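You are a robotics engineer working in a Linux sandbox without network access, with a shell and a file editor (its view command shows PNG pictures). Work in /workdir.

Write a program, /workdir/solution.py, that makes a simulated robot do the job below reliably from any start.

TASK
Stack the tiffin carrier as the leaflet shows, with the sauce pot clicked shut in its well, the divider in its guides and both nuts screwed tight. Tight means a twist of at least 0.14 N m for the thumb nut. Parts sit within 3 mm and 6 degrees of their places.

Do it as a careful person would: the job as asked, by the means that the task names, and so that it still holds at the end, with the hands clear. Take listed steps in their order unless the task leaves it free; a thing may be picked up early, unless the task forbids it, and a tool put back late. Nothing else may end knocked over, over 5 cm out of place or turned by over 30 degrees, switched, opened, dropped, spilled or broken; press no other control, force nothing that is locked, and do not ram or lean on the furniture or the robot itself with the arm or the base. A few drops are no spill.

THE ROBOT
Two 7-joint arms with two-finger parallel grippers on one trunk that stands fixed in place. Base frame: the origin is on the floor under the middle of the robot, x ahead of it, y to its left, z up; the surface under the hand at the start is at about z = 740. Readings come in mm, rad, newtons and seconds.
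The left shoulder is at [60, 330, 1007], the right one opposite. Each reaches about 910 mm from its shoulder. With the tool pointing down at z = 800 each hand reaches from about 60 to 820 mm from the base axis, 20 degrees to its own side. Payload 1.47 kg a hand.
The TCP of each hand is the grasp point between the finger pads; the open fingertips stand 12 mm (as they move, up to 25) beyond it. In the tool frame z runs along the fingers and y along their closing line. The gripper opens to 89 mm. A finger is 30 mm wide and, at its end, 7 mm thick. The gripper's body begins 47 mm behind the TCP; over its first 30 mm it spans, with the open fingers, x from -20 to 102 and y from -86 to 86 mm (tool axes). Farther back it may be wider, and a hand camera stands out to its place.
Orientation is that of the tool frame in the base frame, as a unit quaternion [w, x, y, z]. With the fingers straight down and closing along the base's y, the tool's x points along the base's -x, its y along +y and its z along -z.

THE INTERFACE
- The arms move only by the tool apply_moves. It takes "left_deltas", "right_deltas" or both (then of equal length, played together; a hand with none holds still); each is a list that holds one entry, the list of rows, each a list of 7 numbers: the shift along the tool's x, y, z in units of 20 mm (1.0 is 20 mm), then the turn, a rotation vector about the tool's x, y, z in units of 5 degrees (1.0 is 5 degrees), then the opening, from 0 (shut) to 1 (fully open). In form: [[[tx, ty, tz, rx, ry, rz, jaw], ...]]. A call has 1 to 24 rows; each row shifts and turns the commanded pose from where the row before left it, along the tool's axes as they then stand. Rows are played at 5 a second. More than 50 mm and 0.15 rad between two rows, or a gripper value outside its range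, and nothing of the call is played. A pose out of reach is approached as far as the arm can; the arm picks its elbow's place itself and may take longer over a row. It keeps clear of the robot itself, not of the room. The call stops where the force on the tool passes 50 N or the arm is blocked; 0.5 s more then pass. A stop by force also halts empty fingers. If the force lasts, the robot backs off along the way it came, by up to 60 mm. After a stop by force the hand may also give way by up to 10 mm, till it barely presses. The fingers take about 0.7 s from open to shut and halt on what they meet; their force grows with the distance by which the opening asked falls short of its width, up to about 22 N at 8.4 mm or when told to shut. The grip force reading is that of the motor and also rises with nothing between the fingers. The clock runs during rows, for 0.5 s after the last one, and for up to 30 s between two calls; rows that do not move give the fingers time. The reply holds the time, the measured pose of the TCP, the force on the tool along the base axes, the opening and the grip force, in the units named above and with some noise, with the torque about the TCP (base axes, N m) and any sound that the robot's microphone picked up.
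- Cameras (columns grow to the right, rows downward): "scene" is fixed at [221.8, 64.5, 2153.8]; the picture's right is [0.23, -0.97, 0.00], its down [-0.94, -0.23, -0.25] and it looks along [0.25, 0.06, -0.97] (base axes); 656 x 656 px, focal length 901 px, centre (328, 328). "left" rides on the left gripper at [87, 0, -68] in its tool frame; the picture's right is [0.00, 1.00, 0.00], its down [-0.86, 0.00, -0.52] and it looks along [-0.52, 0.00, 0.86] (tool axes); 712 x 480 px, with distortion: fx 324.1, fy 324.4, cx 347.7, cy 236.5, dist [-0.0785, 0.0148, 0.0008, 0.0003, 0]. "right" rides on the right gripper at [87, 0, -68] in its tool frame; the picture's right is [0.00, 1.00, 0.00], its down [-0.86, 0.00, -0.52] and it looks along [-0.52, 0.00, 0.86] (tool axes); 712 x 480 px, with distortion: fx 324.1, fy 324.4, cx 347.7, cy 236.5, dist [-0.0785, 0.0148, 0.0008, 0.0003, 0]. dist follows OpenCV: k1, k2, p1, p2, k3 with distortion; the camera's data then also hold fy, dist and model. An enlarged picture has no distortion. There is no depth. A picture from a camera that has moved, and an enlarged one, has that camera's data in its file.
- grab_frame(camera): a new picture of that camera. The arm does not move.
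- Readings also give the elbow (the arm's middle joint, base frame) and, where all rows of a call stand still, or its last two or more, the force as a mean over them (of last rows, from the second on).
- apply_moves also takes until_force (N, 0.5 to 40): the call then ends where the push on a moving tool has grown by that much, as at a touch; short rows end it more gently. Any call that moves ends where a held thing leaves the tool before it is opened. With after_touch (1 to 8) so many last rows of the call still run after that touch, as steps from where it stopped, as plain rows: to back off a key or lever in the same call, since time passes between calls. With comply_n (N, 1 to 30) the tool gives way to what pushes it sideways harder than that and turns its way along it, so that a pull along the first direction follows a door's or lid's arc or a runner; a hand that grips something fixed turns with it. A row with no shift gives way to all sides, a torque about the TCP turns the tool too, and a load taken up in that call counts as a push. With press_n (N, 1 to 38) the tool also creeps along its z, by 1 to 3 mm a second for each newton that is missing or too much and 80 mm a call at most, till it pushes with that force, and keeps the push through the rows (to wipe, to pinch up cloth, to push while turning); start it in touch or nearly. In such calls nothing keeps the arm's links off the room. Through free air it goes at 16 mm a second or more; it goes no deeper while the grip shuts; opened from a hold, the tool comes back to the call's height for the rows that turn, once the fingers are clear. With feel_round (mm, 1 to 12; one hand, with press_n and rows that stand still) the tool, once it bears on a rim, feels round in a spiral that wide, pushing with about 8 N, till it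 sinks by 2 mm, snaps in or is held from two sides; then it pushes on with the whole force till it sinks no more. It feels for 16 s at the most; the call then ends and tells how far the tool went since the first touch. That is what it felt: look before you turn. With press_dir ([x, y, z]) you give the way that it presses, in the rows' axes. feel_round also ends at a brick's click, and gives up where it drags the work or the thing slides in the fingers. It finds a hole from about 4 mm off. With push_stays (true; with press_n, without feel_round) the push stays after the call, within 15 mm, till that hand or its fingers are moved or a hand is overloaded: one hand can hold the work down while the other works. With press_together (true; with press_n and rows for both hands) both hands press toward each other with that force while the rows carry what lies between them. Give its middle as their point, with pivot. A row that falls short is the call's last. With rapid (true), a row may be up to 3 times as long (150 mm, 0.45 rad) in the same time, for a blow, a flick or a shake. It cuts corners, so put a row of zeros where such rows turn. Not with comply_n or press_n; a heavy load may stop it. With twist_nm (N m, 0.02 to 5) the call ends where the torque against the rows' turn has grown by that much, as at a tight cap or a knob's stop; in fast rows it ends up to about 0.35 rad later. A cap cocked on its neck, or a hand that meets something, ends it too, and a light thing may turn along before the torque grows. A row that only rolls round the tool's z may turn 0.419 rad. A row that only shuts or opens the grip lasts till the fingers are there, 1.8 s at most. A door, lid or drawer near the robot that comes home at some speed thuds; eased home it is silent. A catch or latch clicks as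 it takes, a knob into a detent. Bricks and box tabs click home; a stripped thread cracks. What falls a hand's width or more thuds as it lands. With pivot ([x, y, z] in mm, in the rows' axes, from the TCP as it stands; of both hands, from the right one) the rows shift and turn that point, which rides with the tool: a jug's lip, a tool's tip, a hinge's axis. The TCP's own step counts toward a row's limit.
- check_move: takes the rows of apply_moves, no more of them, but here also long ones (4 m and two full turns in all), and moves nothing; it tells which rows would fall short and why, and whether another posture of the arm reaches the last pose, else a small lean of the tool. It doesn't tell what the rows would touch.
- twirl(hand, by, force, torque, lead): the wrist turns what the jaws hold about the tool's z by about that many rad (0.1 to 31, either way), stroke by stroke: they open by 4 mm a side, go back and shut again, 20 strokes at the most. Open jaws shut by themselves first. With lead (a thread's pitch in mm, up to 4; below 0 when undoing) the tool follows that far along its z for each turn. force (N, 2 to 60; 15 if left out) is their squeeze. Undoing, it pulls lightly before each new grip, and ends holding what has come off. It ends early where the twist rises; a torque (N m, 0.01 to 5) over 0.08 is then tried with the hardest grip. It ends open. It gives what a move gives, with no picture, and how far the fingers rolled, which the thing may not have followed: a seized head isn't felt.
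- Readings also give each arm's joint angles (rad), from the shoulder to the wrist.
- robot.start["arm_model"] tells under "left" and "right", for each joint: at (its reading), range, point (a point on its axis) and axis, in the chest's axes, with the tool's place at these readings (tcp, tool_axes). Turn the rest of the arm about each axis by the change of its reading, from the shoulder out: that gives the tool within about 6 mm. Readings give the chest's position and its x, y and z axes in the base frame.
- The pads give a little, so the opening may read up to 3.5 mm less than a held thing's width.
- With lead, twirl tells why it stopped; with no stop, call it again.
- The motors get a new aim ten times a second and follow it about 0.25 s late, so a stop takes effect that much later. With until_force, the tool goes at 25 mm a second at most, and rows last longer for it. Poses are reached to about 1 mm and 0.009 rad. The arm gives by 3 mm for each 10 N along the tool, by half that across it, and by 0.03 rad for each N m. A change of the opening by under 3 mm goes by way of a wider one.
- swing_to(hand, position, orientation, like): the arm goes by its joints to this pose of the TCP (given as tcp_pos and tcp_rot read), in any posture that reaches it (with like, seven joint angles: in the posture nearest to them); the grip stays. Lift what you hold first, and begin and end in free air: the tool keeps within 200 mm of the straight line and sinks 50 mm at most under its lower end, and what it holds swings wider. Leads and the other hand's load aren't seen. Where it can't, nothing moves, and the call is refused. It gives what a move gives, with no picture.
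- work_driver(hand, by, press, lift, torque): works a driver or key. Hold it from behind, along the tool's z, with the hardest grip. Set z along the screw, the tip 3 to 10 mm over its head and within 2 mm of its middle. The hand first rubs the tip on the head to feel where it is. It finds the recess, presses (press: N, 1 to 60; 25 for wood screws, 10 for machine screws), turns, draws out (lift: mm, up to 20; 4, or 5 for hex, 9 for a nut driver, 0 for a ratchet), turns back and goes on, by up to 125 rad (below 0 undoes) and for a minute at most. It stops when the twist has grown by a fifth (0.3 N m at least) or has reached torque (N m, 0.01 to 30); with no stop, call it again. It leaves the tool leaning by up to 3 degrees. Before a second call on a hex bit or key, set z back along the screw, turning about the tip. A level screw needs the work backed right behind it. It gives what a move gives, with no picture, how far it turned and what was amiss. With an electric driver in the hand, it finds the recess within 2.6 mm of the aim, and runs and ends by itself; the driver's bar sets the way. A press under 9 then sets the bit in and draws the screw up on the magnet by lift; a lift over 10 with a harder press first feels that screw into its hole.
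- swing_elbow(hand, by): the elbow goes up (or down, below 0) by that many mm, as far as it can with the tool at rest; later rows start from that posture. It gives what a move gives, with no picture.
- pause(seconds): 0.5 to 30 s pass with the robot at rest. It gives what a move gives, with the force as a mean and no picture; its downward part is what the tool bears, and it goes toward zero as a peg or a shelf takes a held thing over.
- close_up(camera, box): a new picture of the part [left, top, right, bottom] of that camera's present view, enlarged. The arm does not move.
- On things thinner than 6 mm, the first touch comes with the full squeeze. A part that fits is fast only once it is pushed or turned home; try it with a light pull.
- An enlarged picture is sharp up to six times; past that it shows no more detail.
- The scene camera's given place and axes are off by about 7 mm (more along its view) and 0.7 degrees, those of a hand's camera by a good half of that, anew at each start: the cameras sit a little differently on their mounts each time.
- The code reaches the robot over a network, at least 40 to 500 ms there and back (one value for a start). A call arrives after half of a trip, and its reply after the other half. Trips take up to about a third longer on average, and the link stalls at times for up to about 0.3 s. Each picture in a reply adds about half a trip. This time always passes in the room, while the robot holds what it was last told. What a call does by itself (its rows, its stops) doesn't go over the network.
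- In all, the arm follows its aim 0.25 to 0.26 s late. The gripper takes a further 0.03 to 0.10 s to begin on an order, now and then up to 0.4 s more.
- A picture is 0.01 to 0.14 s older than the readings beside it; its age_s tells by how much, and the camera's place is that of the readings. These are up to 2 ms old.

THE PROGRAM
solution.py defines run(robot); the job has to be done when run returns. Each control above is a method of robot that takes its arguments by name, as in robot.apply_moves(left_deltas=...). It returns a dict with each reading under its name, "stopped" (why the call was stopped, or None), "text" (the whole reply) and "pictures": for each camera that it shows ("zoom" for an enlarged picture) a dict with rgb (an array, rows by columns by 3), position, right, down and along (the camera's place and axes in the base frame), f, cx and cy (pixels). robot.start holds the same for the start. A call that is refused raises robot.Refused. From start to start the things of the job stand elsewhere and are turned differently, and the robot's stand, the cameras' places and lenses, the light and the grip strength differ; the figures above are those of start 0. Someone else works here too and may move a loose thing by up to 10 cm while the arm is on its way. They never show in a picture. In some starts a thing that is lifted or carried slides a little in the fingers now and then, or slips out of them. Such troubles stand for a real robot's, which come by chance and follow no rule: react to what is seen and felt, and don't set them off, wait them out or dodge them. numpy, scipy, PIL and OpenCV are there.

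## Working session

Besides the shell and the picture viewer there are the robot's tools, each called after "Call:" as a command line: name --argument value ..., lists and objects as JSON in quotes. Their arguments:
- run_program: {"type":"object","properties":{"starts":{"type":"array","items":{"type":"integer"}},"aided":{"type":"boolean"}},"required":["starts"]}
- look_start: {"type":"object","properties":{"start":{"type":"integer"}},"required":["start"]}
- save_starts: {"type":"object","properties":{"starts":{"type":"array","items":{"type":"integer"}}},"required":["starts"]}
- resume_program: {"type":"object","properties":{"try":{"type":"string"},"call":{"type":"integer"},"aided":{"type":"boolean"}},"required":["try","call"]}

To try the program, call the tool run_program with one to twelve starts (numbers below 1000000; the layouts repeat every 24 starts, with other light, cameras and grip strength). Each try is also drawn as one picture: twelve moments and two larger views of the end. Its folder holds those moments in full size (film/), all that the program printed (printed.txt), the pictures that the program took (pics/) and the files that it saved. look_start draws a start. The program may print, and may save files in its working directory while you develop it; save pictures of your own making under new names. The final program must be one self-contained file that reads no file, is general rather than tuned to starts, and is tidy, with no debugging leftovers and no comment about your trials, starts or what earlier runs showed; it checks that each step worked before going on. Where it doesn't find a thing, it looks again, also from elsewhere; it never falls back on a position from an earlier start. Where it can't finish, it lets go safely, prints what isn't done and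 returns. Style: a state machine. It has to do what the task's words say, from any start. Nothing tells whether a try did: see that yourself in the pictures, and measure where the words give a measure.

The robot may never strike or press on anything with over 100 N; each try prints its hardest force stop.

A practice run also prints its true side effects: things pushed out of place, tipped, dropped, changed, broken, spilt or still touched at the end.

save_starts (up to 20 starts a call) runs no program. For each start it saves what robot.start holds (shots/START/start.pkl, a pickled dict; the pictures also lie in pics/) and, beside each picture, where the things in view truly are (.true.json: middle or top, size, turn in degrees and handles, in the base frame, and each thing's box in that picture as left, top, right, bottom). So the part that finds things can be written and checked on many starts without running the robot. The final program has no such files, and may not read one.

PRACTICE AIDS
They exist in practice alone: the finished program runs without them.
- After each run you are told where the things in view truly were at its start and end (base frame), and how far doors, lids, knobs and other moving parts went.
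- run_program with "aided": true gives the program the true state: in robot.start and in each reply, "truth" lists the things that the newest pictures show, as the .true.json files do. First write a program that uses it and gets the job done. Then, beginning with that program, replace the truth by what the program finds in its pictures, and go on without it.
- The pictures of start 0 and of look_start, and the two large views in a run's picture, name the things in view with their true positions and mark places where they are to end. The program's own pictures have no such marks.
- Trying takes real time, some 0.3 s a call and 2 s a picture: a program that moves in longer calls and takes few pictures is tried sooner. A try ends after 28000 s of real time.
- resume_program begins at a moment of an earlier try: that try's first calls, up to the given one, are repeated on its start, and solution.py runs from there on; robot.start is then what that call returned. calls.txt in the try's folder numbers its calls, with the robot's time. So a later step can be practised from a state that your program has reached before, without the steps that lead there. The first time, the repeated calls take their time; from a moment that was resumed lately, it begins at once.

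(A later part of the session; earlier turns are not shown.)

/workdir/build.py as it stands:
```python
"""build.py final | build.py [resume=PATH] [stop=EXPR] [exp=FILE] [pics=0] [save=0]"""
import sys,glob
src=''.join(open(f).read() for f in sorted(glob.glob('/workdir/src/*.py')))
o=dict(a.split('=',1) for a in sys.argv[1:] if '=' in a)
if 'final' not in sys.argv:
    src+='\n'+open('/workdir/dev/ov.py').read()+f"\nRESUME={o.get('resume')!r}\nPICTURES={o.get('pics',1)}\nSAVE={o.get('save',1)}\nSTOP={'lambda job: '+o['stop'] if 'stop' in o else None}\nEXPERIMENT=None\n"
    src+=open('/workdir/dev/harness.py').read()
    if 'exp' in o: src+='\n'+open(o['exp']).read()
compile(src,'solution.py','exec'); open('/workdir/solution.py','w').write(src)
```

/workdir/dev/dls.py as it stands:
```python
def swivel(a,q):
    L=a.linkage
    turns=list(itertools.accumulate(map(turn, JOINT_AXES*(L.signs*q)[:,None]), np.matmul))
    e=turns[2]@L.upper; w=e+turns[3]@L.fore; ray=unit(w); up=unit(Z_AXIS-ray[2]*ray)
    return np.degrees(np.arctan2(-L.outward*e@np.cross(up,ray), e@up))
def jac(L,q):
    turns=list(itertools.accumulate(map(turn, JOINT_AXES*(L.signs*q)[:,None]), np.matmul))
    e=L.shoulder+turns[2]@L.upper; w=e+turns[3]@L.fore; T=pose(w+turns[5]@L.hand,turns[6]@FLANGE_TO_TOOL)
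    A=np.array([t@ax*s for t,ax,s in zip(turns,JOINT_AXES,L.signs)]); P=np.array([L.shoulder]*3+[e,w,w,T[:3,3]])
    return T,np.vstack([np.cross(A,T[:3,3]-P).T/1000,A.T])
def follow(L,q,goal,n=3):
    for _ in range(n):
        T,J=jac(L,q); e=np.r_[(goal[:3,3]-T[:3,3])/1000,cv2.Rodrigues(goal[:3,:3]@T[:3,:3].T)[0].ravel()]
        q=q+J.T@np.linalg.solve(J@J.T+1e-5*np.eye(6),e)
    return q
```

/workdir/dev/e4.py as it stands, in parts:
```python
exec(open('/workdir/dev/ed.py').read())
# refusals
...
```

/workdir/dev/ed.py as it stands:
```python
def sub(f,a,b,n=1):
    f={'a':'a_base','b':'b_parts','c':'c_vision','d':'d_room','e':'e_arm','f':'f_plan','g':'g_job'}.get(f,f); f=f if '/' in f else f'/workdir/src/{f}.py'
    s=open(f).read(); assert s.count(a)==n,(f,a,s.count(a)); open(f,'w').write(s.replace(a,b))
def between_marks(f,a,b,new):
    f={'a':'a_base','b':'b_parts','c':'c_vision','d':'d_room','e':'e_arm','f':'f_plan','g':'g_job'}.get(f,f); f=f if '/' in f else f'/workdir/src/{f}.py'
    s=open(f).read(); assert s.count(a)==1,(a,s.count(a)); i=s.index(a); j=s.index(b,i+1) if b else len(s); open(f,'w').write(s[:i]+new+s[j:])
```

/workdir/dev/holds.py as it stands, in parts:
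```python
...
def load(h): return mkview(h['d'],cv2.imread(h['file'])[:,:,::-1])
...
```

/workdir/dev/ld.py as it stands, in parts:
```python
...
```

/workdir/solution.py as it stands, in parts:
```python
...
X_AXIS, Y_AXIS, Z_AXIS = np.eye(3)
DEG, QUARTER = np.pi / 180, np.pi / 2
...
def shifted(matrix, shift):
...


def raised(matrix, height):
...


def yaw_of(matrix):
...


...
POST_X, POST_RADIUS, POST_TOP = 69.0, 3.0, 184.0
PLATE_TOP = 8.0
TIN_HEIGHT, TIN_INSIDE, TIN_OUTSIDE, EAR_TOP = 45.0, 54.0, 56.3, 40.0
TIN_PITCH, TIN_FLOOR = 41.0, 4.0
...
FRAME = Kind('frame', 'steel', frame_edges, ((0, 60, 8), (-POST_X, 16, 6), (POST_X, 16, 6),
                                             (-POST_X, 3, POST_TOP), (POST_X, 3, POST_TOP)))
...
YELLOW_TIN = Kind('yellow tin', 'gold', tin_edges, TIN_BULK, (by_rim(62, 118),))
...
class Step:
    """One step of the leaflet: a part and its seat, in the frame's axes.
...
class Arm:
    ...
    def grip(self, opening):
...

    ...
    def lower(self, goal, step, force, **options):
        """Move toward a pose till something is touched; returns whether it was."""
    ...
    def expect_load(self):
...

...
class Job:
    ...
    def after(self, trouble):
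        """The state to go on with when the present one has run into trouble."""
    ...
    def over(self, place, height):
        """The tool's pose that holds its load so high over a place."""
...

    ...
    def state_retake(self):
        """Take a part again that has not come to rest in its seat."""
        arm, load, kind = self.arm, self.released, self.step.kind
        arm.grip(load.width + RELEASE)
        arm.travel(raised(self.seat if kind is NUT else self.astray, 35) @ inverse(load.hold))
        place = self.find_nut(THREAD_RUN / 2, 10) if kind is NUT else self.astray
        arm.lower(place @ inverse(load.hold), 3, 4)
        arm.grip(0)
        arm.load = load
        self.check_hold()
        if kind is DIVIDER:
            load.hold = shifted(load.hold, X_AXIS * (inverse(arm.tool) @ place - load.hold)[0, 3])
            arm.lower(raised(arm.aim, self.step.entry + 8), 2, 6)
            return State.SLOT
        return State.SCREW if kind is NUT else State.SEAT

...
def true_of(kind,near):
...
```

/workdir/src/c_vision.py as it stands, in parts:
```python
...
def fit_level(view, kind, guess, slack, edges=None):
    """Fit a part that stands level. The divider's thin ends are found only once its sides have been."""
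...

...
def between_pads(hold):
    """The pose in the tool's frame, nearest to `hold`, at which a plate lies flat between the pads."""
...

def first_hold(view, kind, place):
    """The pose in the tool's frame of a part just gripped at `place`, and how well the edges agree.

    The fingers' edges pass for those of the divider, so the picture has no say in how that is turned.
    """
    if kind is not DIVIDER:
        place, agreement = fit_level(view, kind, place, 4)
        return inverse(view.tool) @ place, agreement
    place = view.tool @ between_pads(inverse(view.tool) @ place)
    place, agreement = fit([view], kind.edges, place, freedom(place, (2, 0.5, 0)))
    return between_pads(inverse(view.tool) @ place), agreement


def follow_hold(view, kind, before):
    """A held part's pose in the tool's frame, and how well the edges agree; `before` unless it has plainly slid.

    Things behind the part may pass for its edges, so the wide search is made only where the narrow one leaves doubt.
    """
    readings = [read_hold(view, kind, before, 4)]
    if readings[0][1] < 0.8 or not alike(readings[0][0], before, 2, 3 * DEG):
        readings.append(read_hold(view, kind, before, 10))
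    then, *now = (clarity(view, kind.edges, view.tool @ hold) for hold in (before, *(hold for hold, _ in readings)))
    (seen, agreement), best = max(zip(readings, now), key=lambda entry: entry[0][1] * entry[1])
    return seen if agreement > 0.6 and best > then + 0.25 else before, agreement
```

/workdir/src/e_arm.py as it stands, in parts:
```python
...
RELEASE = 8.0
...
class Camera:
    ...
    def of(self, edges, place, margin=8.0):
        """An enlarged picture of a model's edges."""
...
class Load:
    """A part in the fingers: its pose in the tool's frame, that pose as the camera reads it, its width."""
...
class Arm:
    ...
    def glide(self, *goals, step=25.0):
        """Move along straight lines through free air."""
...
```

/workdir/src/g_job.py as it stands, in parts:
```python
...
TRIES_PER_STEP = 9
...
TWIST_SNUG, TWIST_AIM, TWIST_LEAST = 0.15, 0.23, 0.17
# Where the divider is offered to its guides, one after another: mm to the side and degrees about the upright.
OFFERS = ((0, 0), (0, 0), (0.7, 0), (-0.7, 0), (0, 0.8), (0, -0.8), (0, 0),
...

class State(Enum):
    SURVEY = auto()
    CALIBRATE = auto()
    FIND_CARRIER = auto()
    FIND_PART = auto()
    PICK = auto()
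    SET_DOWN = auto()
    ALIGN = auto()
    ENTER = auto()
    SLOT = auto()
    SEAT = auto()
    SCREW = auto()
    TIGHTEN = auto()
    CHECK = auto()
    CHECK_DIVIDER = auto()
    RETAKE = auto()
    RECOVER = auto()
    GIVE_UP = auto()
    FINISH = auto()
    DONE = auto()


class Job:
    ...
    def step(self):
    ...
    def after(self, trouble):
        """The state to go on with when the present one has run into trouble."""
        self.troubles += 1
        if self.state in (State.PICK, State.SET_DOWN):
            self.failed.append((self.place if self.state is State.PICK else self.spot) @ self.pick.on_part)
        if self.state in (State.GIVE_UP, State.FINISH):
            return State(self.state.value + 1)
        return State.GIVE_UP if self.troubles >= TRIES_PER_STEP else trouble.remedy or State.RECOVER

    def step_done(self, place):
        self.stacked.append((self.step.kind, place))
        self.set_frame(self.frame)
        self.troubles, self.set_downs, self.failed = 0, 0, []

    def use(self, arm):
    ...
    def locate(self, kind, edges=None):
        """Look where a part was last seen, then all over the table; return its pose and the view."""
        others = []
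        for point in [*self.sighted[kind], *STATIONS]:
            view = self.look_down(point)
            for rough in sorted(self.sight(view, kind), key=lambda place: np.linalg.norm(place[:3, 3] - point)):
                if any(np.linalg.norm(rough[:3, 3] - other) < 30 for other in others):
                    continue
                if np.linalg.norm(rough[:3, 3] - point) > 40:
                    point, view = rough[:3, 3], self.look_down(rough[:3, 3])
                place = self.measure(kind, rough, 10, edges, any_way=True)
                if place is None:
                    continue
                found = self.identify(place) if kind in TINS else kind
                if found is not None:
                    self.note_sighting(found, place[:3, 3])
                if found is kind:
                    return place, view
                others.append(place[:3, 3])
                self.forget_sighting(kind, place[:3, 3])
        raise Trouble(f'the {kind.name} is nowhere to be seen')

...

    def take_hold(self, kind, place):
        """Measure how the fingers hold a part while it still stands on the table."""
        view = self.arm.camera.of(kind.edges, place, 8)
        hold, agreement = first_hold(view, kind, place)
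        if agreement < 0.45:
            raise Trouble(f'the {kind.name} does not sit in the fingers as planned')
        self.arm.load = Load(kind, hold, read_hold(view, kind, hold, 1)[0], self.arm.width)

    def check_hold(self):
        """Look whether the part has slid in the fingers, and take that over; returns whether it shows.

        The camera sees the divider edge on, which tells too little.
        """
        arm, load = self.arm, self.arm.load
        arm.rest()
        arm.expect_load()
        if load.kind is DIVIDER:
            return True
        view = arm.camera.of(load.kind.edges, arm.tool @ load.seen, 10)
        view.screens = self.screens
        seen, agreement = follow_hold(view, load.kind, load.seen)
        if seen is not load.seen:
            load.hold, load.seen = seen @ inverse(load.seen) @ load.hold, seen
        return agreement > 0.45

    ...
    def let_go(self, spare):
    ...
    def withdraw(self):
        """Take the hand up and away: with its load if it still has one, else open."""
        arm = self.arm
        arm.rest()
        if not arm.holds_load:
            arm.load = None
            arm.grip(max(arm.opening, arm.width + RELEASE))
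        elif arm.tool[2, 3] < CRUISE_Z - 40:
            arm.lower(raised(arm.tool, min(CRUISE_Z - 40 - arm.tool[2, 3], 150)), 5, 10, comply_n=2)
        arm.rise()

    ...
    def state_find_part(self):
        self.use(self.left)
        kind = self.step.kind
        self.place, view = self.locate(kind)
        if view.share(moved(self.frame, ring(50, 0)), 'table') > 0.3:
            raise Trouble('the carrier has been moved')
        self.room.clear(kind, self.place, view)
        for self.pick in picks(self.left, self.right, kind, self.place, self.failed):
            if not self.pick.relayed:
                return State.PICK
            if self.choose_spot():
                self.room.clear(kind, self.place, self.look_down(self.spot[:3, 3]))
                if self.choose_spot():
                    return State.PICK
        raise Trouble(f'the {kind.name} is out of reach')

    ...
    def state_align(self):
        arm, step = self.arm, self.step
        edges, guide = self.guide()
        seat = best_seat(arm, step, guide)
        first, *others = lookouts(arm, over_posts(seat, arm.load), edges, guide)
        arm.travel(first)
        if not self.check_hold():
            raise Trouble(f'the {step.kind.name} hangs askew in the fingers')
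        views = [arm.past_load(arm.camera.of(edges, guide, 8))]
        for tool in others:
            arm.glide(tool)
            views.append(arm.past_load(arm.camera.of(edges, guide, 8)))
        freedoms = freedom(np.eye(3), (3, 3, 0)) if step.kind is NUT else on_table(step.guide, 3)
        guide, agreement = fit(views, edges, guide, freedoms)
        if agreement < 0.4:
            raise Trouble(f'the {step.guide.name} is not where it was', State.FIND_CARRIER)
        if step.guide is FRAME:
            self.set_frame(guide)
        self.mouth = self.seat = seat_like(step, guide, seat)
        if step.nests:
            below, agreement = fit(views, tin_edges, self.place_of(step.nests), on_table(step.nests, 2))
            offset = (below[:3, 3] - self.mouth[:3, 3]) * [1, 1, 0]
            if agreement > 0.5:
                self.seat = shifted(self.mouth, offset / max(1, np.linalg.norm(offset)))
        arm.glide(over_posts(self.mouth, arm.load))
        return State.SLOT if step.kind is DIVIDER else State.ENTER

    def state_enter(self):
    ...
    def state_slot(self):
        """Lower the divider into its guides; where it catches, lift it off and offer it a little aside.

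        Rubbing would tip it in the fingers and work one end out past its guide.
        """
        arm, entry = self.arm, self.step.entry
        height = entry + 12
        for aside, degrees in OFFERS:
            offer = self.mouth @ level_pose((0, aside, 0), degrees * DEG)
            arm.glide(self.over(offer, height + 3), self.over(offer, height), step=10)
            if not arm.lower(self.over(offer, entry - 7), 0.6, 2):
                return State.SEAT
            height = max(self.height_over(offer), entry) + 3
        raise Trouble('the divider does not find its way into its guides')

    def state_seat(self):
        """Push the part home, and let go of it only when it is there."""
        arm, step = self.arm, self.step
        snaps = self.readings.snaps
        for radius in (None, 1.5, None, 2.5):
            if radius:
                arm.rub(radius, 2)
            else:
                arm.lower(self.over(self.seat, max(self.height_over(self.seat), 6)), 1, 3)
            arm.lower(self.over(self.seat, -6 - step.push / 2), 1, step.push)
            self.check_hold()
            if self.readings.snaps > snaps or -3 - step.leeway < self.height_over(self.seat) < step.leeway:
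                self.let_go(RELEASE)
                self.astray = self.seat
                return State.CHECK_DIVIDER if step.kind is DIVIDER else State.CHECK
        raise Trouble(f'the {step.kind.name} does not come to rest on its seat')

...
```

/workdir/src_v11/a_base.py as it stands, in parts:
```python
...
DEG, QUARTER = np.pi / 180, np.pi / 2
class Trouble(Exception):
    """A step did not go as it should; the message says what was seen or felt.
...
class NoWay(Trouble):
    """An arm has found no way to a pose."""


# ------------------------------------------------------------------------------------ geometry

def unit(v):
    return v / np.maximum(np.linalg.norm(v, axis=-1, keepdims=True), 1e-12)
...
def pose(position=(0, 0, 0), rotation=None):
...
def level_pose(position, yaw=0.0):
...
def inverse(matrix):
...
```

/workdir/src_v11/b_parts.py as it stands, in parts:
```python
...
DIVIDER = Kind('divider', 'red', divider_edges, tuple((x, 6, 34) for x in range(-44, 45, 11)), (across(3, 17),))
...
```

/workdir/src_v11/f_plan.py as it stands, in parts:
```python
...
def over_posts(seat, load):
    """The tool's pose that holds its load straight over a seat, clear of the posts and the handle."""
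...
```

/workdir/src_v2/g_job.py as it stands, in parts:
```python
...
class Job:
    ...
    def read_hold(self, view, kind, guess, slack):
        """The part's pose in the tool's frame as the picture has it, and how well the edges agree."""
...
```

```bash
cd /workdir; cat > /tmp/e2.py <<'EOF'
exec(open('/workdir/dev/ed.py').read())
between_marks('c','def first_hold(','def follow_hold(','')
between_marks('g','    def take_hold(','    def check_hold(','''    def take_hold(self, kind, place):
        """Measure how the fingers hold a part while it still stands on the table.

        The divider can only lie flat between the pads, and in a picture the fingers' edges would pass for its own.
        """
        arm = self.arm
        if kind is DIVIDER:
            hold = seen = between_pads(inverse(arm.tool) @ place)
        else:
            view = arm.camera.of(kind.edges, place, 8)
            place, agreement = fit_level(view, kind, place, 4)
            if agreement < 0.45:
                raise Trouble(f'the {kind.name} does not sit in the fingers as planned')
            hold = inverse(view.tool) @ place
            seen = read_hold(view, kind, hold, 1)[0]
        arm.load = Load(kind, hold, seen, arm.width)

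''')
between_marks('g','# Where the divider is offered','\n\n\nclass State','''# Where the divider is offered to its guides, one after another: mm along it, mm aside, and degrees about the upright.
OFFERS = ((0, 0, 0), (0, 0, 0), (0, 0.7, 0), (0, -0.7, 0), (0, 0, 0.8), (0, 0, -0.8), (0, 0, 0),
          (0, 0.7, 0.8), (0, -0.7, -0.8), (0, 0.7, -0.8), (0, -0.7, 0.8), (0, 1.4, 0), (0, -1.4, 0),
          (5, 0, 0), (-5, 0, 0), (5, 0.5, 0), (-5, 0.5, 0), (5, -0.5, 0), (-5, -0.5, 0))''')
sub('g','''        for aside, degrees in OFFERS:
            offer = self.mouth @ level_pose((0, aside, 0), degrees * DEG)''','''        for along, aside, degrees in OFFERS:
            offer = self.mouth @ level_pose((along, aside, 0), degrees * DEG)''')
sub('g','''            return State(self.state.value + 1)
        return State.GIVE_UP if self.troubles >= TRIES_PER_STEP else trouble.remedy or State.RECOVER
''','''            return State(self.state.value + 1)
        if self.troubles >= TRIES_PER_STEP:
            return State.GIVE_UP
        # A part that was lost over its seat and is not on the table may have dropped into the seat.
        if isinstance(trouble, NotSeen) and self.astray is not None and self.arm.load is None:
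            return State.CHECK_DIVIDER if self.step.kind is DIVIDER else State.RETAKE
        return trouble.remedy or State.RECOVER
''')
sub('g',"raise Trouble(f'the {kind.name} is nowhere to be seen')","raise NotSeen(f'the {kind.name} is nowhere to be seen')")
sub('a','''    """An arm has found no way to a pose."""
''','''    """An arm has found no way to a pose."""


class NotSeen(Trouble):
    """A part has been looked for all over the table in vain."""
''')
sub('g','''        self.troubles, self.set_downs, self.failed = 0, 0, []
''','''        self.troubles, self.set_downs, self.failed, self.astray = 0, 0, [], None
''')
sub('g','''        if not arm.holds_load:
            arm.load = None
''','''        if not arm.holds_load:
            self.released, arm.load = arm.load or self.released, None
''')
sub('g','''        arm.glide(over_posts(self.mouth, arm.load))
''','''        arm.glide(over_posts(self.mouth, arm.load))
        self.astray = self.seat
''')
sub('g','''                self.let_go(RELEASE)
                self.astray = self.seat
''','''                self.let_go(RELEASE)
''')
sub('g','''        self.place, view = self.locate(kind)
''','''        self.place, view = self.locate(kind)
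        self.astray = None
''')
EOF
python3 /tmp/e2.py; grep -n "astray" src/g_job.py; sed -n 60,130p dev/harness.py
```

```text
52:        self.released = self.astray = None
80:        if isinstance(trouble, NotSeen) and self.astray is not None and self.arm.load is None:
87:        self.troubles, self.set_downs, self.failed, self.astray = 0, 0, [], None
355:        self.astray = None
418:        self.astray = self.seat
536:            self.mouth = self.seat = self.astray = seat_like(self.step, tin, self.seat)
544:            self.astray = place
552:        arm.travel(raised(self.seat if kind is NUT else self.astray, 35) @ inverse(load.hold))
553:        place = self.find_nut(THREAD_RUN / 2, 10) if kind is NUT else self.astray
FITS=[]; T0=time.time()
_calibrate=calibrate
def calibrate(views,tin):
    m0=inverse(views[0].tool)@views[0].camera; QUIET[0]=1
    try: ag=_calibrate(views,tin)
    finally: QUIET[0]=0
    d=inverse(m0)@inverse(views[0].tool)@views[0].camera
    print(f' CAL {len(views)} views agree {ag:.2f} shift {d[:3,3]} turn {rotvec_of(d)/DEG}'); return ag
_spot=spot
def spot(view,kind,*a,**k):
    f=_spot(view,kind,*a,**k); print(f' SPOT #{view.n} {kind.name}:',' '.join(f'{p[:2,3].round()}' for p in f)); return f
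_ft=fit_tipped
def fit_tipped(view,kind):
    QUIET[0]=1
    try: r=list(_ft(view,kind))
    finally: QUIET[0]=0
    best=sorted(r,key=lambda f:-f[1]*clarity(view,kind.edges,f[0]))[:3]
    print(f' TIPPED #{view.n}',[(p[:2,3].round(1),round(yaw_of(p)/DEG),round(float(a),2),round(float(clarity(view,kind.edges,p)),2)) for p,a in best])
    if best and PICTURES: cv2.imwrite(f'f{view.n:04d}_tipped.jpg',overlay(view,[(kind.edges,best[0][0])],view.shot['rgb']))
    return r
def dump_room(job):
    r=job.room; im=np.full(r.taken.shape+(3,),230,np.uint8); im[r.taken]=(60,60,60); im[r.gap_to_tall<0]=(0,0,200); im[:,r.cells[0,:,1]>=r.wall_y]=(200,100,0)
    cv2.imwrite(f'room{SPY.n:04d}.png',cv2.resize(im[::-1,::-1],None,fx=2,fy=2,interpolation=cv2.INTER_NEAREST))
def _wrap_state(name):
    f=getattr(Job,name)
    def g(job):
        SPY.t0=time.time()
        print(f'== {name} step {len(job.stacked)} call {SPY.n} real {time.time()-T0:.0f}')
        if SAVE:
            with open(f's{SPY.n}.pkl','wb') as o: Saver(o).dump(job)
        if name in('state_pick','state_calibrate'): dump_room(job)
        if name=='state_pick': p=job.pick; print(' PICK',p.arm.side,'lean',round(np.arccos(-p.on_part[2,2])/DEG),'skew',round(tilt_of(p.tip)/DEG),'at',(job.place@p.on_part)[:3,3],'heading',round(yaw_of(job.place@p.on_part)/DEG),'gap',round(p.room_at(job.place),1),'relay',job.spot[:2,3] if p.relayed else None)
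        if STOP and STOP(job): return State.DONE
        try: return f(job)
        except Trouble as e: print('!! TROUBLE',name,e); raise
    setattr(Job,name,g)
for _n in [n for n in vars(Job) if n.startswith('state_')]: _wrap_state(_n)
def fix_job(job):
    r=job.room
    if r.cells[0,0,0]!=WORK_X[0]:
        n=Room(); k=n.taken.shape[0]-r.taken.shape[0]; n.wall_y=r.wall_y; n.pillars=r.pillars
        n.taken[k:]=r.taken; n.gap_to_loose=n._gaps(n.taken); n.gap_to_tall=np.pad(r.gap_to_tall,((k,0),(0,0)),'edge'); r.__dict__.update(n.__dict__)
        job.stacked=[(kd,level_pose([*p[:2,3],TABLE_Z+st.z],yaw_of(p))) for (kd,p),st in zip(job.stacked,STEPS)]
    job.__dict__.setdefault('failed',[])
_ho=Job.height_over
def _height_over(s,p):
    h=_ho(s,p); print(f'   height {h:.1f} tilt {tilt_of(s.arm.tool@s.arm.load.hold)/DEG:.1f} ({sys._getframe(1).f_code.co_name})'); return h
Job.height_over=_height_over
_ch=Job.check_hold
def _check_hold(s):
    h=s.arm.load.hold; r=_ch(s); d=s.arm.load.hold@inverse(h)
    if s.arm.load.hold is not h: print('!! slid',s.arm.load.kind.name,s.state.name,d[:3,3].round(1),(rotvec_of(d)/DEG).round(1))
    return r
Job.check_hold=_check_hold
_tc=tin_colour
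def tin_colour(view,place):
    k=_tc(view,place)
    if sys._getframe(1).f_code.co_name=='identify': print(f' TIN #{view.n}',k and k.name)
    return k
_tw=Arm.twist
def _twist(s):
    t=_tw(s); print(f' TWIST {t:.3f}'); return t
Arm.twist=_twist
_call=Arm.call
def call(s,c,**k):
    r=_call(s,c,**k)
    if s.side=='left' and SPY.n>6:
        g=s.wall_gap(s.reading('joint angles'))
        if g<25: print('!! wall gap',round(g))
    return r
Arm.call=call
```

```bash
cd /workdir; cat > /tmp/e3.py <<'EOF'
exec(open('/workdir/dev/ed.py').read())
sub('g',"load.hold = shifted(load.hold, X_AXIS * (inverse(arm.tool) @ place - load.hold)[0, 3])","load.hold = between_pads(inverse(arm.tool) @ place)")
EOF
python3 /tmp/e3.py
cat > dev/x13.py <<'EOF'
STEPS=(Step(YELLOW_TIN,FRAME,PLATE_TOP,POST_TOP-PLATE_TOP-EAR_TOP+2.5),Step(DIVIDER,YELLOW_TIN,PLATE_TOP+TIN_FLOOR,29,yaw=QUARTER,leeway=12.0),STEPS[0],*STEPS[5:])
def exp(job):
    job.right.camera.calibrated=True
    it=0; spoiled=set()
    while job.state is not State.DONE:
        st=job.state; a=job.arm
        try:
            if st is State.SLOT and it==1 and it not in spoiled:
                spoiled.add(it); a.glide(job.over(job.mouth,50),step=5); a.load.hold=a.load.hold@pose((7,0,0)); print('EXP',it,'hold off by 7')
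            if st is State.SEAT and it==2 and it not in spoiled:
                spoiled.add(it); print('EXP',it,'let fall'); a.grip(11); a.glide(raised(a.aim,40)); a.grip(0); a.expect_load()
            if st is State.SLOT and it==3 and it not in spoiled:
                spoiled.add(it); print('EXP',it,'put back'); job.troubles=1; raise Trouble('x')
            job.state=getattr(job,'state_'+st.name.lower())()
        except Trouble as e:
            job.state=job.after(e)
        if st is State.CHECK_DIVIDER:
            ok=len(job.stacked)==2
            p=job.stacked[1][1] if ok else job.astray
            d=inverse(job.seat)@p; T=[true_of(k,p[:3,3]) for k in (DIVIDER,YELLOW_TIN)]
            print('EXP',it,'ok' if ok else 'BAD',d[:2,3],round(yaw_of(d)/DEG,1),'true',(np.subtract(T[0]['centre'],T[1]['centre'])@job.seat[:3,:3]).round(1) if all(T) else None,T[0] and T[0].get('tilt'),'tin',T[1] and T[1]['centre'])
            if ok:
                it+=1
                if it>=4: job.state=State.FINISH; continue
                job.stacked.pop(); job.astray=p; job.state=State.RETAKE
EXPERIMENT=exp
EOF
python3 build.py exp=dev/x13.py save=0; python3 -c "import ast;ast.parse(open('solution.py').read())"
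```

```text
(no output)
```

Call:
run_program --starts '[129,132,136,139]' --aided true

```text
start 129: the program ran to its end; ended at 608 s after 370 calls; force stops 0; side effects: none; picture: runs/035_start129/film.png
truly, at the start (base frame, mm): tiffin frame middle [576.0, 162.0, 832.0], turned 78.0 degrees; green tiffin tin middle [588.0, 355.0, 762.0], turned -95.0 degrees; yellow tiffin tin middle [759.0, 419.0, 762.0], turned -1.0 degrees; pink tiffin tin middle [519.0, -59.0, 762.0], turned 30.0 degrees; divider middle [762.0, 206.0, 761.0], turned -100.0 degrees; sauce pot middle [470.0, 389.0, 752.0], turned -57.0 degrees; tiffin lid middle [746.0, -54.0, 752.0], turned -94.0 degrees; tiffin handle middle [859.0, -190.0, 761.0], turned -19.0 degrees; sauce pot stopper middle [626.0, -188.0, 747.0], turned -66.0 degrees; thumb nut middle [454.0, 185.0, 748.0], turned 74.0 degrees; thumb nut middle [698.0, 271.0, 748.0], turned -40.0 degrees; pink hood middle [560.0, -255.0, 763.0], turned -90.0 degrees
truly, at the end (base frame, mm): tiffin frame middle [575.0, 163.0, 832.0], turned 78.0 degrees; green tiffin tin middle [588.0, 355.0, 762.0], turned -95.0 degrees; yellow tiffin tin middle [576.0, 164.0, 770.0], turned 79.0 degrees; pink tiffin tin middle [519.0, -59.0, 762.0], turned 30.0 degrees; divider middle [575.0, 164.0, 769.0], turned -10.0 degrees; sauce pot middle [470.0, 389.0, 752.0], turned -57.0 degrees; tiffin lid middle [746.0, -54.0, 752.0], turned -94.0 degrees; tiffin handle middle [859.0, -190.0, 761.0], turned -19.0 degrees; sauce pot stopper middle [626.0, -188.0, 747.0], turned -66.0 degrees; thumb nut middle [454.0, 185.0, 748.0], turned 74.0 degrees; thumb nut middle [698.0, 271.0, 748.0], turned -40.0 degrees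; pink collar middle [560.0, -340.0, 749.0], turned -90.0 degrees
check_divider the divider does not stand in the middle of its guides
find_part the divider is nowhere to be seen

start 132: the program ran to its end; ended at 578 s after 364 calls; force stops 0; side effects: none; picture: runs/035_start132/film.png
truly, at the start (base frame, mm): tiffin frame middle [618.0, 122.0, 832.0], turned -78.0 degrees; green tiffin tin middle [433.0, 347.0, 762.0], turned -78.0 degrees; yellow tiffin tin middle [741.0, 377.0, 762.0], turned 75.0 degrees; pink tiffin tin middle [569.0, -74.0, 762.0], turned -86.0 degrees; divider middle [797.0, 128.0, 761.0], turned -107.0 degrees; sauce pot middle [614.0, 427.0, 752.0], turned 24.0 degrees; tiffin lid middle [713.0, -52.0, 752.0], turned -79.0 degrees; tiffin handle middle [877.0, -172.0, 761.0], turned -38.0 degrees; sauce pot stopper middle [480.0, 101.0, 747.0], turned 35.0 degrees; thumb nut middle [419.0, 110.0, 748.0], turned -68.0 degrees; thumb nut middle [501.0, 213.0, 748.0], turned -68.0 degrees; pink hood middle [560.0, -255.0, 763.0], turned -90.0 degrees; teal hood middle [645.0, -255.0, 763.0], turned -90.0 degrees; yellow hood middle [730.0, -255.0, 763.0], turned -90.0 degrees; pink collar middle [560.0, -340.0, 749.0], turned -90.0 degrees; teal collar middle [645.0, -340.0, 749.0], turned -90.0 degrees
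truly, at the end (base frame, mm): tiffin frame middle [616.0, 121.0, 832.0], turned -79.0 degrees; green tiffin tin middle [433.0, 347.0, 762.0], turned -78.0 degrees; yellow tiffin tin middle [615.0, 122.0, 770.0], turned -79.0 degrees; pink tiffin tin middle [569.0, -74.0, 762.0], turned -86.0 degrees; divider middle [615.0, 121.0, 769.0], turned -169.0 degrees; sauce pot middle [614.0, 427.0, 752.0], turned 24.0 degrees; tiffin lid middle [713.0, -52.0, 752.0], turned -79.0 degrees; tiffin handle middle [877.0, -172.0, 761.0], turned -38.0 degrees; sauce pot stopper middle [480.0, 101.0, 747.0], turned 35.0 degrees; thumb nut middle [419.0, 110.0, 748.0], turned -68.0 degrees; thumb nut middle [501.0, 213.0, 748.0], turned -68.0 degrees
check_divider the divider does not stand in the middle of its guides
find_part the divider is nowhere to be seen

start 136: the program ran to its end; ended at 672 s after 377 calls; force stops 0; side effects: none; picture: runs/035_start136/film.png
truly, at the start (base frame, mm): tiffin frame middle [644.0, 143.0, 832.0], turned -98.0 degrees; green tiffin tin middle [552.0, 363.0, 762.0], turned 79.0 degrees; yellow tiffin tin middle [741.0, 335.0, 762.0], turned -8.0 degrees; pink tiffin tin middle [451.0, -65.0, 762.0], turned -34.0 degrees; divider middle [772.0, 64.0, 761.0], turned -85.0 degrees; sauce pot middle [435.0, 313.0, 752.0], turned -40.0 degrees; tiffin lid middle [682.0, -71.0, 752.0], turned -8.0 degrees; tiffin handle middle [763.0, -164.0, 761.0], turned 2.0 degrees; sauce pot stopper middle [460.0, 94.0, 747.0], turned -53.0 degrees; thumb nut middle [528.0, 120.0, 748.0], turned 67.0 degrees; thumb nut middle [512.0, 211.0, 748.0], turned 112.0 degrees; pink hood middle [560.0, -255.0, 763.0], turned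 -90.0 degrees; teal hood middle [645.0, -255.0, 763.0], turned -90.0 degrees; pink collar middle [560.0, -340.0, 749.0], turned -90.0 degrees
truly, at the end (base frame, mm): tiffin frame middle [644.0, 143.0, 832.0], turned -98.0 degrees; green tiffin tin middle [552.0, 363.0, 762.0], turned 79.0 degrees; yellow tiffin tin middle [645.0, 142.0, 770.0], turned 82.0 degrees; pink tiffin tin middle [451.0, -65.0, 762.0], turned -34.0 degrees; divider middle [647.0, 142.0, 769.0], turned -7.0 degrees; sauce pot middle [435.0, 313.0, 752.0], turned -40.0 degrees; tiffin lid middle [682.0, -71.0, 752.0], turned -8.0 degrees; tiffin handle middle [763.0, -164.0, 761.0], turned 2.0 degrees; sauce pot stopper middle [460.0, 94.0, 747.0], turned -53.0 degrees; thumb nut middle [528.0, 120.0, 748.0], turned 67.0 degrees; thumb nut middle [512.0, 211.0, 748.0], turned 112.0 degrees; pink baby bottle middle [560.0, -425.0, 796.0], turned -90.0 degrees; pink collar middle [560.0, -340.0, 749.0], turned -90.0 degrees
align the left hand was stopped: stopped in row 9 (left hand): the held thing left the tool; the commanded pose is now the measured one
find_part the divider is nowhere to be seen

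start 139: the program ran to its end; ended at 617 s after 341 calls; force stops 0; side effects: none; picture: runs/035_start139/film.png
truly, at the start (base frame, mm): tiffin frame middle [613.0, 256.0, 832.0], turned -88.0 degrees; green tiffin tin middle [403.0, 377.0, 762.0], turned -136.0 degrees; yellow tiffin tin middle [746.0, 465.0, 762.0], turned -8.0 degrees; pink tiffin tin middle [571.0, 37.0, 762.0], turned -83.0 degrees; divider middle [755.0, 249.0, 761.0], turned -114.0 degrees; sauce pot middle [406.0, 220.0, 752.0], turned 159.0 degrees; tiffin lid middle [729.0, 55.0, 752.0], turned 86.0 degrees; tiffin handle middle [785.0, -64.0, 761.0], turned 8.0 degrees; sauce pot stopper middle [584.0, 417.0, 747.0], turned -175.0 degrees; thumb nut middle [751.0, 331.0, 748.0], turned 62.0 degrees; thumb nut middle [512.0, 241.0, 748.0], turned -142.0 degrees; pink hood middle [560.0, -155.0, 763.0], turned -90.0 degrees; teal hood middle [645.0, -155.0, 763.0], turned -90.0 degrees; pink collar middle [560.0, -240.0, 749.0], turned -90.0 degrees; yellow hood middle [730.0, -155.0, 763.0], turned -90.0 degrees; teal collar middle [645.0, -240.0, 749.0], turned -90.0 degrees
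truly, at the end (base frame, mm): tiffin frame middle [613.0, 255.0, 832.0], turned -88.0 degrees; green tiffin tin middle [403.0, 377.0, 762.0], turned -136.0 degrees; yellow tiffin tin middle [613.0, 255.0, 770.0], turned 92.0 degrees; pink tiffin tin middle [571.0, 37.0, 762.0], turned -83.0 degrees; divider middle [613.0, 255.0, 769.0], turned -178.0 degrees; sauce pot middle [406.0, 220.0, 752.0], turned 159.0 degrees; tiffin lid middle [729.0, 55.0, 752.0], turned 86.0 degrees; tiffin handle middle [785.0, -64.0, 761.0], turned 8.0 degrees; sauce pot stopper middle [584.0, 417.0, 747.0], turned -175.0 degrees; thumb nut middle [751.0, 331.0, 748.0], turned 62.0 degrees; thumb nut middle [512.0, 241.0, 748.0], turned -142.0 degrees; blue powder pot middle [560.0, -630.0, 761.0], turned -90.0 degrees
check_divider the divider does not stand in the middle of its guides
find_part the divider is nowhere to be seen
```

```bash
cd /workdir; for s in 129 132 136 139; do echo "--- $s"; awk '/^== state_slot/{n=0;ins=1;h=""} /height.*state_slot/{n++;h=h" "$2} /^== /&&!/state_slot/&&ins{print "   pecks",n,h; ins=0} /EXP|TROUBLE|PICK|set_down step/{print}' runs/035_start$s/out.txt | cut -c1-150; done
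```

```text
--- 129
 PICK left lean 0 skew 0 at [733.53 371.19 788.95] heading -28 gap 35.0 relay None
 PICK left lean 2 skew 2 at [760.37 205.94 785.82] heading 81 gap 29.8 relay None
   pecks 8  28.1 28.0 27.9 28.1 28.0 28.1 28.1 28.1
EXP 0 ok [0.87 0.63] 0.2 true [ 1.   0.2 -1. ] 0 tin [577.0, 164.0, 770.0]
EXP 1 hold off by 7
   pecks 8  38.5 38.1 33.9 30.3 28.1 22.9 27.6 27.8
!! TROUBLE state_check_divider the divider does not stand in the middle of its guides
EXP 1 BAD [-3.72 -0.29] 0.6 true [-2.9 -0.6  0. ] 1 tin [574.0, 164.0, 770.0]
   pecks 8  27.4 27.4 27.3 27.9 27.7 27.7 27.3 27.7
EXP 1 ok [0.39 0.08] 0.5 true [ 0.  0. -1.] 0 tin [575.0, 164.0, 770.0]
EXP 2 let fall
   pecks 0 
!! TROUBLE state_find_part the divider is nowhere to be seen
EXP 2 ok [-0.77 -0.24] -0.1 true [-2.  -0.4 -1. ] 0 tin [576.0, 164.0, 770.0]
EXP 3 put back
== state_set_down step 1 call 321 real 586
 PICK left lean 10 skew 0 at [761.5  205.34 788.07] heading -98 gap 33.2 relay None
   pecks 0 
EXP 3 ok [-0.51 -0.17] 0.7 true [ 1.   0.2 -1. ] 0 tin [576.0, 164.0, 770.0]
--- 132
 PICK left lean 0 skew 0 at [688.57 364.73 788.95] heading 103 gap 26.7 relay None
 PICK left lean 12 skew 12 at [789.84 130.51 785.06] heading 73 gap 26.4 relay None
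   pecks 1  26.8
EXP 0 ok [ 0.93 -0.27] -0.0 true [ 1.  -0.2 -1. ] 0 tin [617.0, 121.0, 770.0]
EXP 1 hold off by 7
   pecks 13  39.7 38.9 39.0 39.3 41.1 40.0 39.7 39.3 39.7 40.1 39.5 39.9 39.9
!! TROUBLE state_check_divider the divider does not stand in the middle of its guides
EXP 1 BAD [-4.82  0.36] -0.1 true [-4.9  1.   0. ] 1 tin [615.0, 121.0, 770.0]
   pecks 2  27.3 27.3
EXP 1 ok [-0.73 -0.49] 0.3 true [-0.2 -1.  -1. ] 0 tin [615.0, 122.0, 770.0]
EXP 2 let fall
   pecks 0 
!! TROUBLE state_find_part the divider is nowhere to be seen
EXP 2 ok [-0.47 -0.33] 0.2 true [-1.   0.2 -1. ] 0 tin [615.0, 122.0, 770.0]
EXP 3 put back
== state_set_down step 1 call 302 real 541
 PICK left lean 4 skew 4 at [756.66 141.2  785.75] heading 74 gap 7.5 relay None
   pecks 0 
EXP 3 ok [ 0.28 -0.79] -0.1 true [-0.2 -1.  -1. ] 0 tin [615.0, 122.0, 770.0]
--- 136
 PICK left lean 0 skew 0 at [723.25 385.86 788.95] heading 20 gap 38.6 relay None
!! TROUBLE state_align the left hand was stopped: stopped in row 9 (left hand): the held thing left the tool; the commanded pose is now the measured o
 PICK left lean 0 skew 0 at [725.46 388.16 788.95] heading 20 gap 36.7 relay None
 PICK left lean 30 skew 2 at [770.48  69.38 789.99] heading -86 gap 13.6 relay None
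   pecks 0 
EXP 0 ok [-1.17  0.28] 0.2 true [-1.  -0.1 -1. ] 0 tin [645.0, 142.0, 770.0]
EXP 1 hold off by 7
   pecks 13  39.2 39.2 39.2 38.9 39.5 39.6 38.6 38.6 38.7 39.2 39.1 38.9 39.1
EXP 1 ok [-0.96 -0.67] 0.2 true [-1.9 -1.3 -1. ] 0 tin [645.0, 142.0, 770.0]
EXP 2 let fall
   pecks 0 
!! TROUBLE state_find_part the divider is nowhere to be seen
EXP 2 ok [0.76 0.06] -0.1 true [ 1.   0.1 -1. ] 0 tin [645.0, 143.0, 770.0]
EXP 3 put back
== state_set_down step 1 call 326 real 607
 PICK left lean 30 skew 2 at [772.13  65.08 789.99] heading -85 gap 12.8 relay None
   pecks 0 
EXP 3 ok [-1.04  0.12] 0.7 true [-2.  -0.3 -1. ] 0 tin [645.0, 142.0, 770.0]
--- 139
 PICK left lean 0 skew 0 at [714.02 420.4  788.95] heading -36 gap 49.5 relay None
 PICK left lean 0 skew 0 at [755.43 249.63 785.84] heading 66 gap 31.6 relay None
   pecks 0 
EXP 0 ok [ 0.61 -0.52] -0.1 true [ 1. -0. -1.] 0 tin [613.0, 255.0, 770.0]
EXP 1 hold off by 7
   pecks 13  39.3 38.8 38.9 39.2 39.0 40.0 40.0 39.6 40.0 40.4 40.1 40.6 40.1
!! TROUBLE state_check_divider the divider does not stand in the middle of its guides
EXP 1 BAD [-4.26 -0.12] -0.3 true [-4.   0.2  0. ] 1 tin [612.0, 255.0, 770.0]
   pecks 0 
EXP 1 ok [-0.58  0.01] 0.1 true [ 0.  0. -1.] 0 tin [612.0, 255.0, 770.0]
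EXP 2 let fall
   pecks 0 
!! TROUBLE state_find_part the divider is nowhere to be seen
EXP 2 ok [-0.65 -0.5 ] 0.1 true [-1. -1. -1.] 0 tin [612.0, 256.0, 770.0]
EXP 3 put back
== state_set_down step 1 call 294 real 565
 PICK left lean 0 skew 0 at [755.06 248.45 785.84] heading 66 gap 33.0 relay None
   pecks 0 
EXP 3 ok [ 0.59 -0.75] -0.1 true [ 0.  0. -1.] 0 tin [613.0, 255.0, 770.0]
```

```bash
cd /workdir; cat > /tmp/e4.py <<'EOF'
exec(open('/workdir/dev/ed.py').read())
sub('g','''          (5, 0, 0), (-5, 0, 0),''','''          (0, 0, 1.7), (0, 0, -1.7), (5, 0, 0), (-5, 0, 0),''')
EOF
python3 /tmp/e4.py; python3 build.py final; cp solution.py dev/final_v12.py; cp -r src src_v12
awk 'length>120{print FILENAME": "FNR": "length}' solution.py
python3 - <<'EOF'
import ast,re,builtins,collections
s=open('/workdir/solution.py').read(); t=ast.parse(s)
words=collections.Counter(re.findall(r'[A-Za-z_]\w*',s))
defs=[n.name for n in ast.walk(t) if isinstance(n,(ast.FunctionDef,ast.ClassDef))]+[x.id for n in t.body if isinstance(n,ast.Assign) for tt in n.targets for x in ast.walk(tt) if isinstance(x,ast.Name)]
print('unused',[d for d in defs if words[d]<2 and not d.startswith('state_')])
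g={}; exec(s,g)
import symtable
def walk(tb):
    for sy in tb.get_symbols():
        if sy.is_global() and sy.is_referenced() and sy.get_name() not in g and not hasattr(builtins,sy.get_name()): print('undefined',tb.get_name(),sy.get_name())
        if tb.get_type()=='function' and sy.is_local() and sy.is_assigned() and not sy.is_referenced() and sy.get_name()!='_' and not any(sy.get_name() in c.get_identifiers() for c in tb.get_children()): print('unused local',tb.get_name(),sy.get_name())
    for c in tb.get_children(): walk(c)
walk(symtable.symtable(s,'s','exec'))
EOF
grep -n "open(\|imwrite\|pickle\|truth\|print(" solution.py; wc -l solution.py; timeout 200 python3 dev/fake.py 3 2>&1 | tail -3; python3 build.py final; cmp solution.py dev/final_v12.py
```

```text
unused []
undefined top x
undefined top y
unused local ear_yaw patch
unused local ear_yaw beside
unused local ear_yaw yaw
unused local tin_colour first
unused local tin_colour last
unused local tin_colour wall
unused local genexpr key
unused local calibrate tin
unused local calibrate slack
unused local _route total
unused local _route roll
unused local _route halfway
unused local _route roomy
unused local rub middle
unused local seats middle
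1755:                print(f'{self.state.name}: {trouble}')
1758:            print(f'Not done: the {step.kind.name}')
2286 solution.py
3 done 10 t1378 calls 695 pics 180 cpu 15 lid:r0Rg67 handle:r30Rg26
       arm 46 l ALIGN3 [ 697.  379. 1025.] | limit 24 l FIND_P9 [ 373.  183. 1018.] | sw 13 l ALIGN0 [561. 154. 987.] | wall 46 l ALIGN3 [ 697.  379. 1025.]
```

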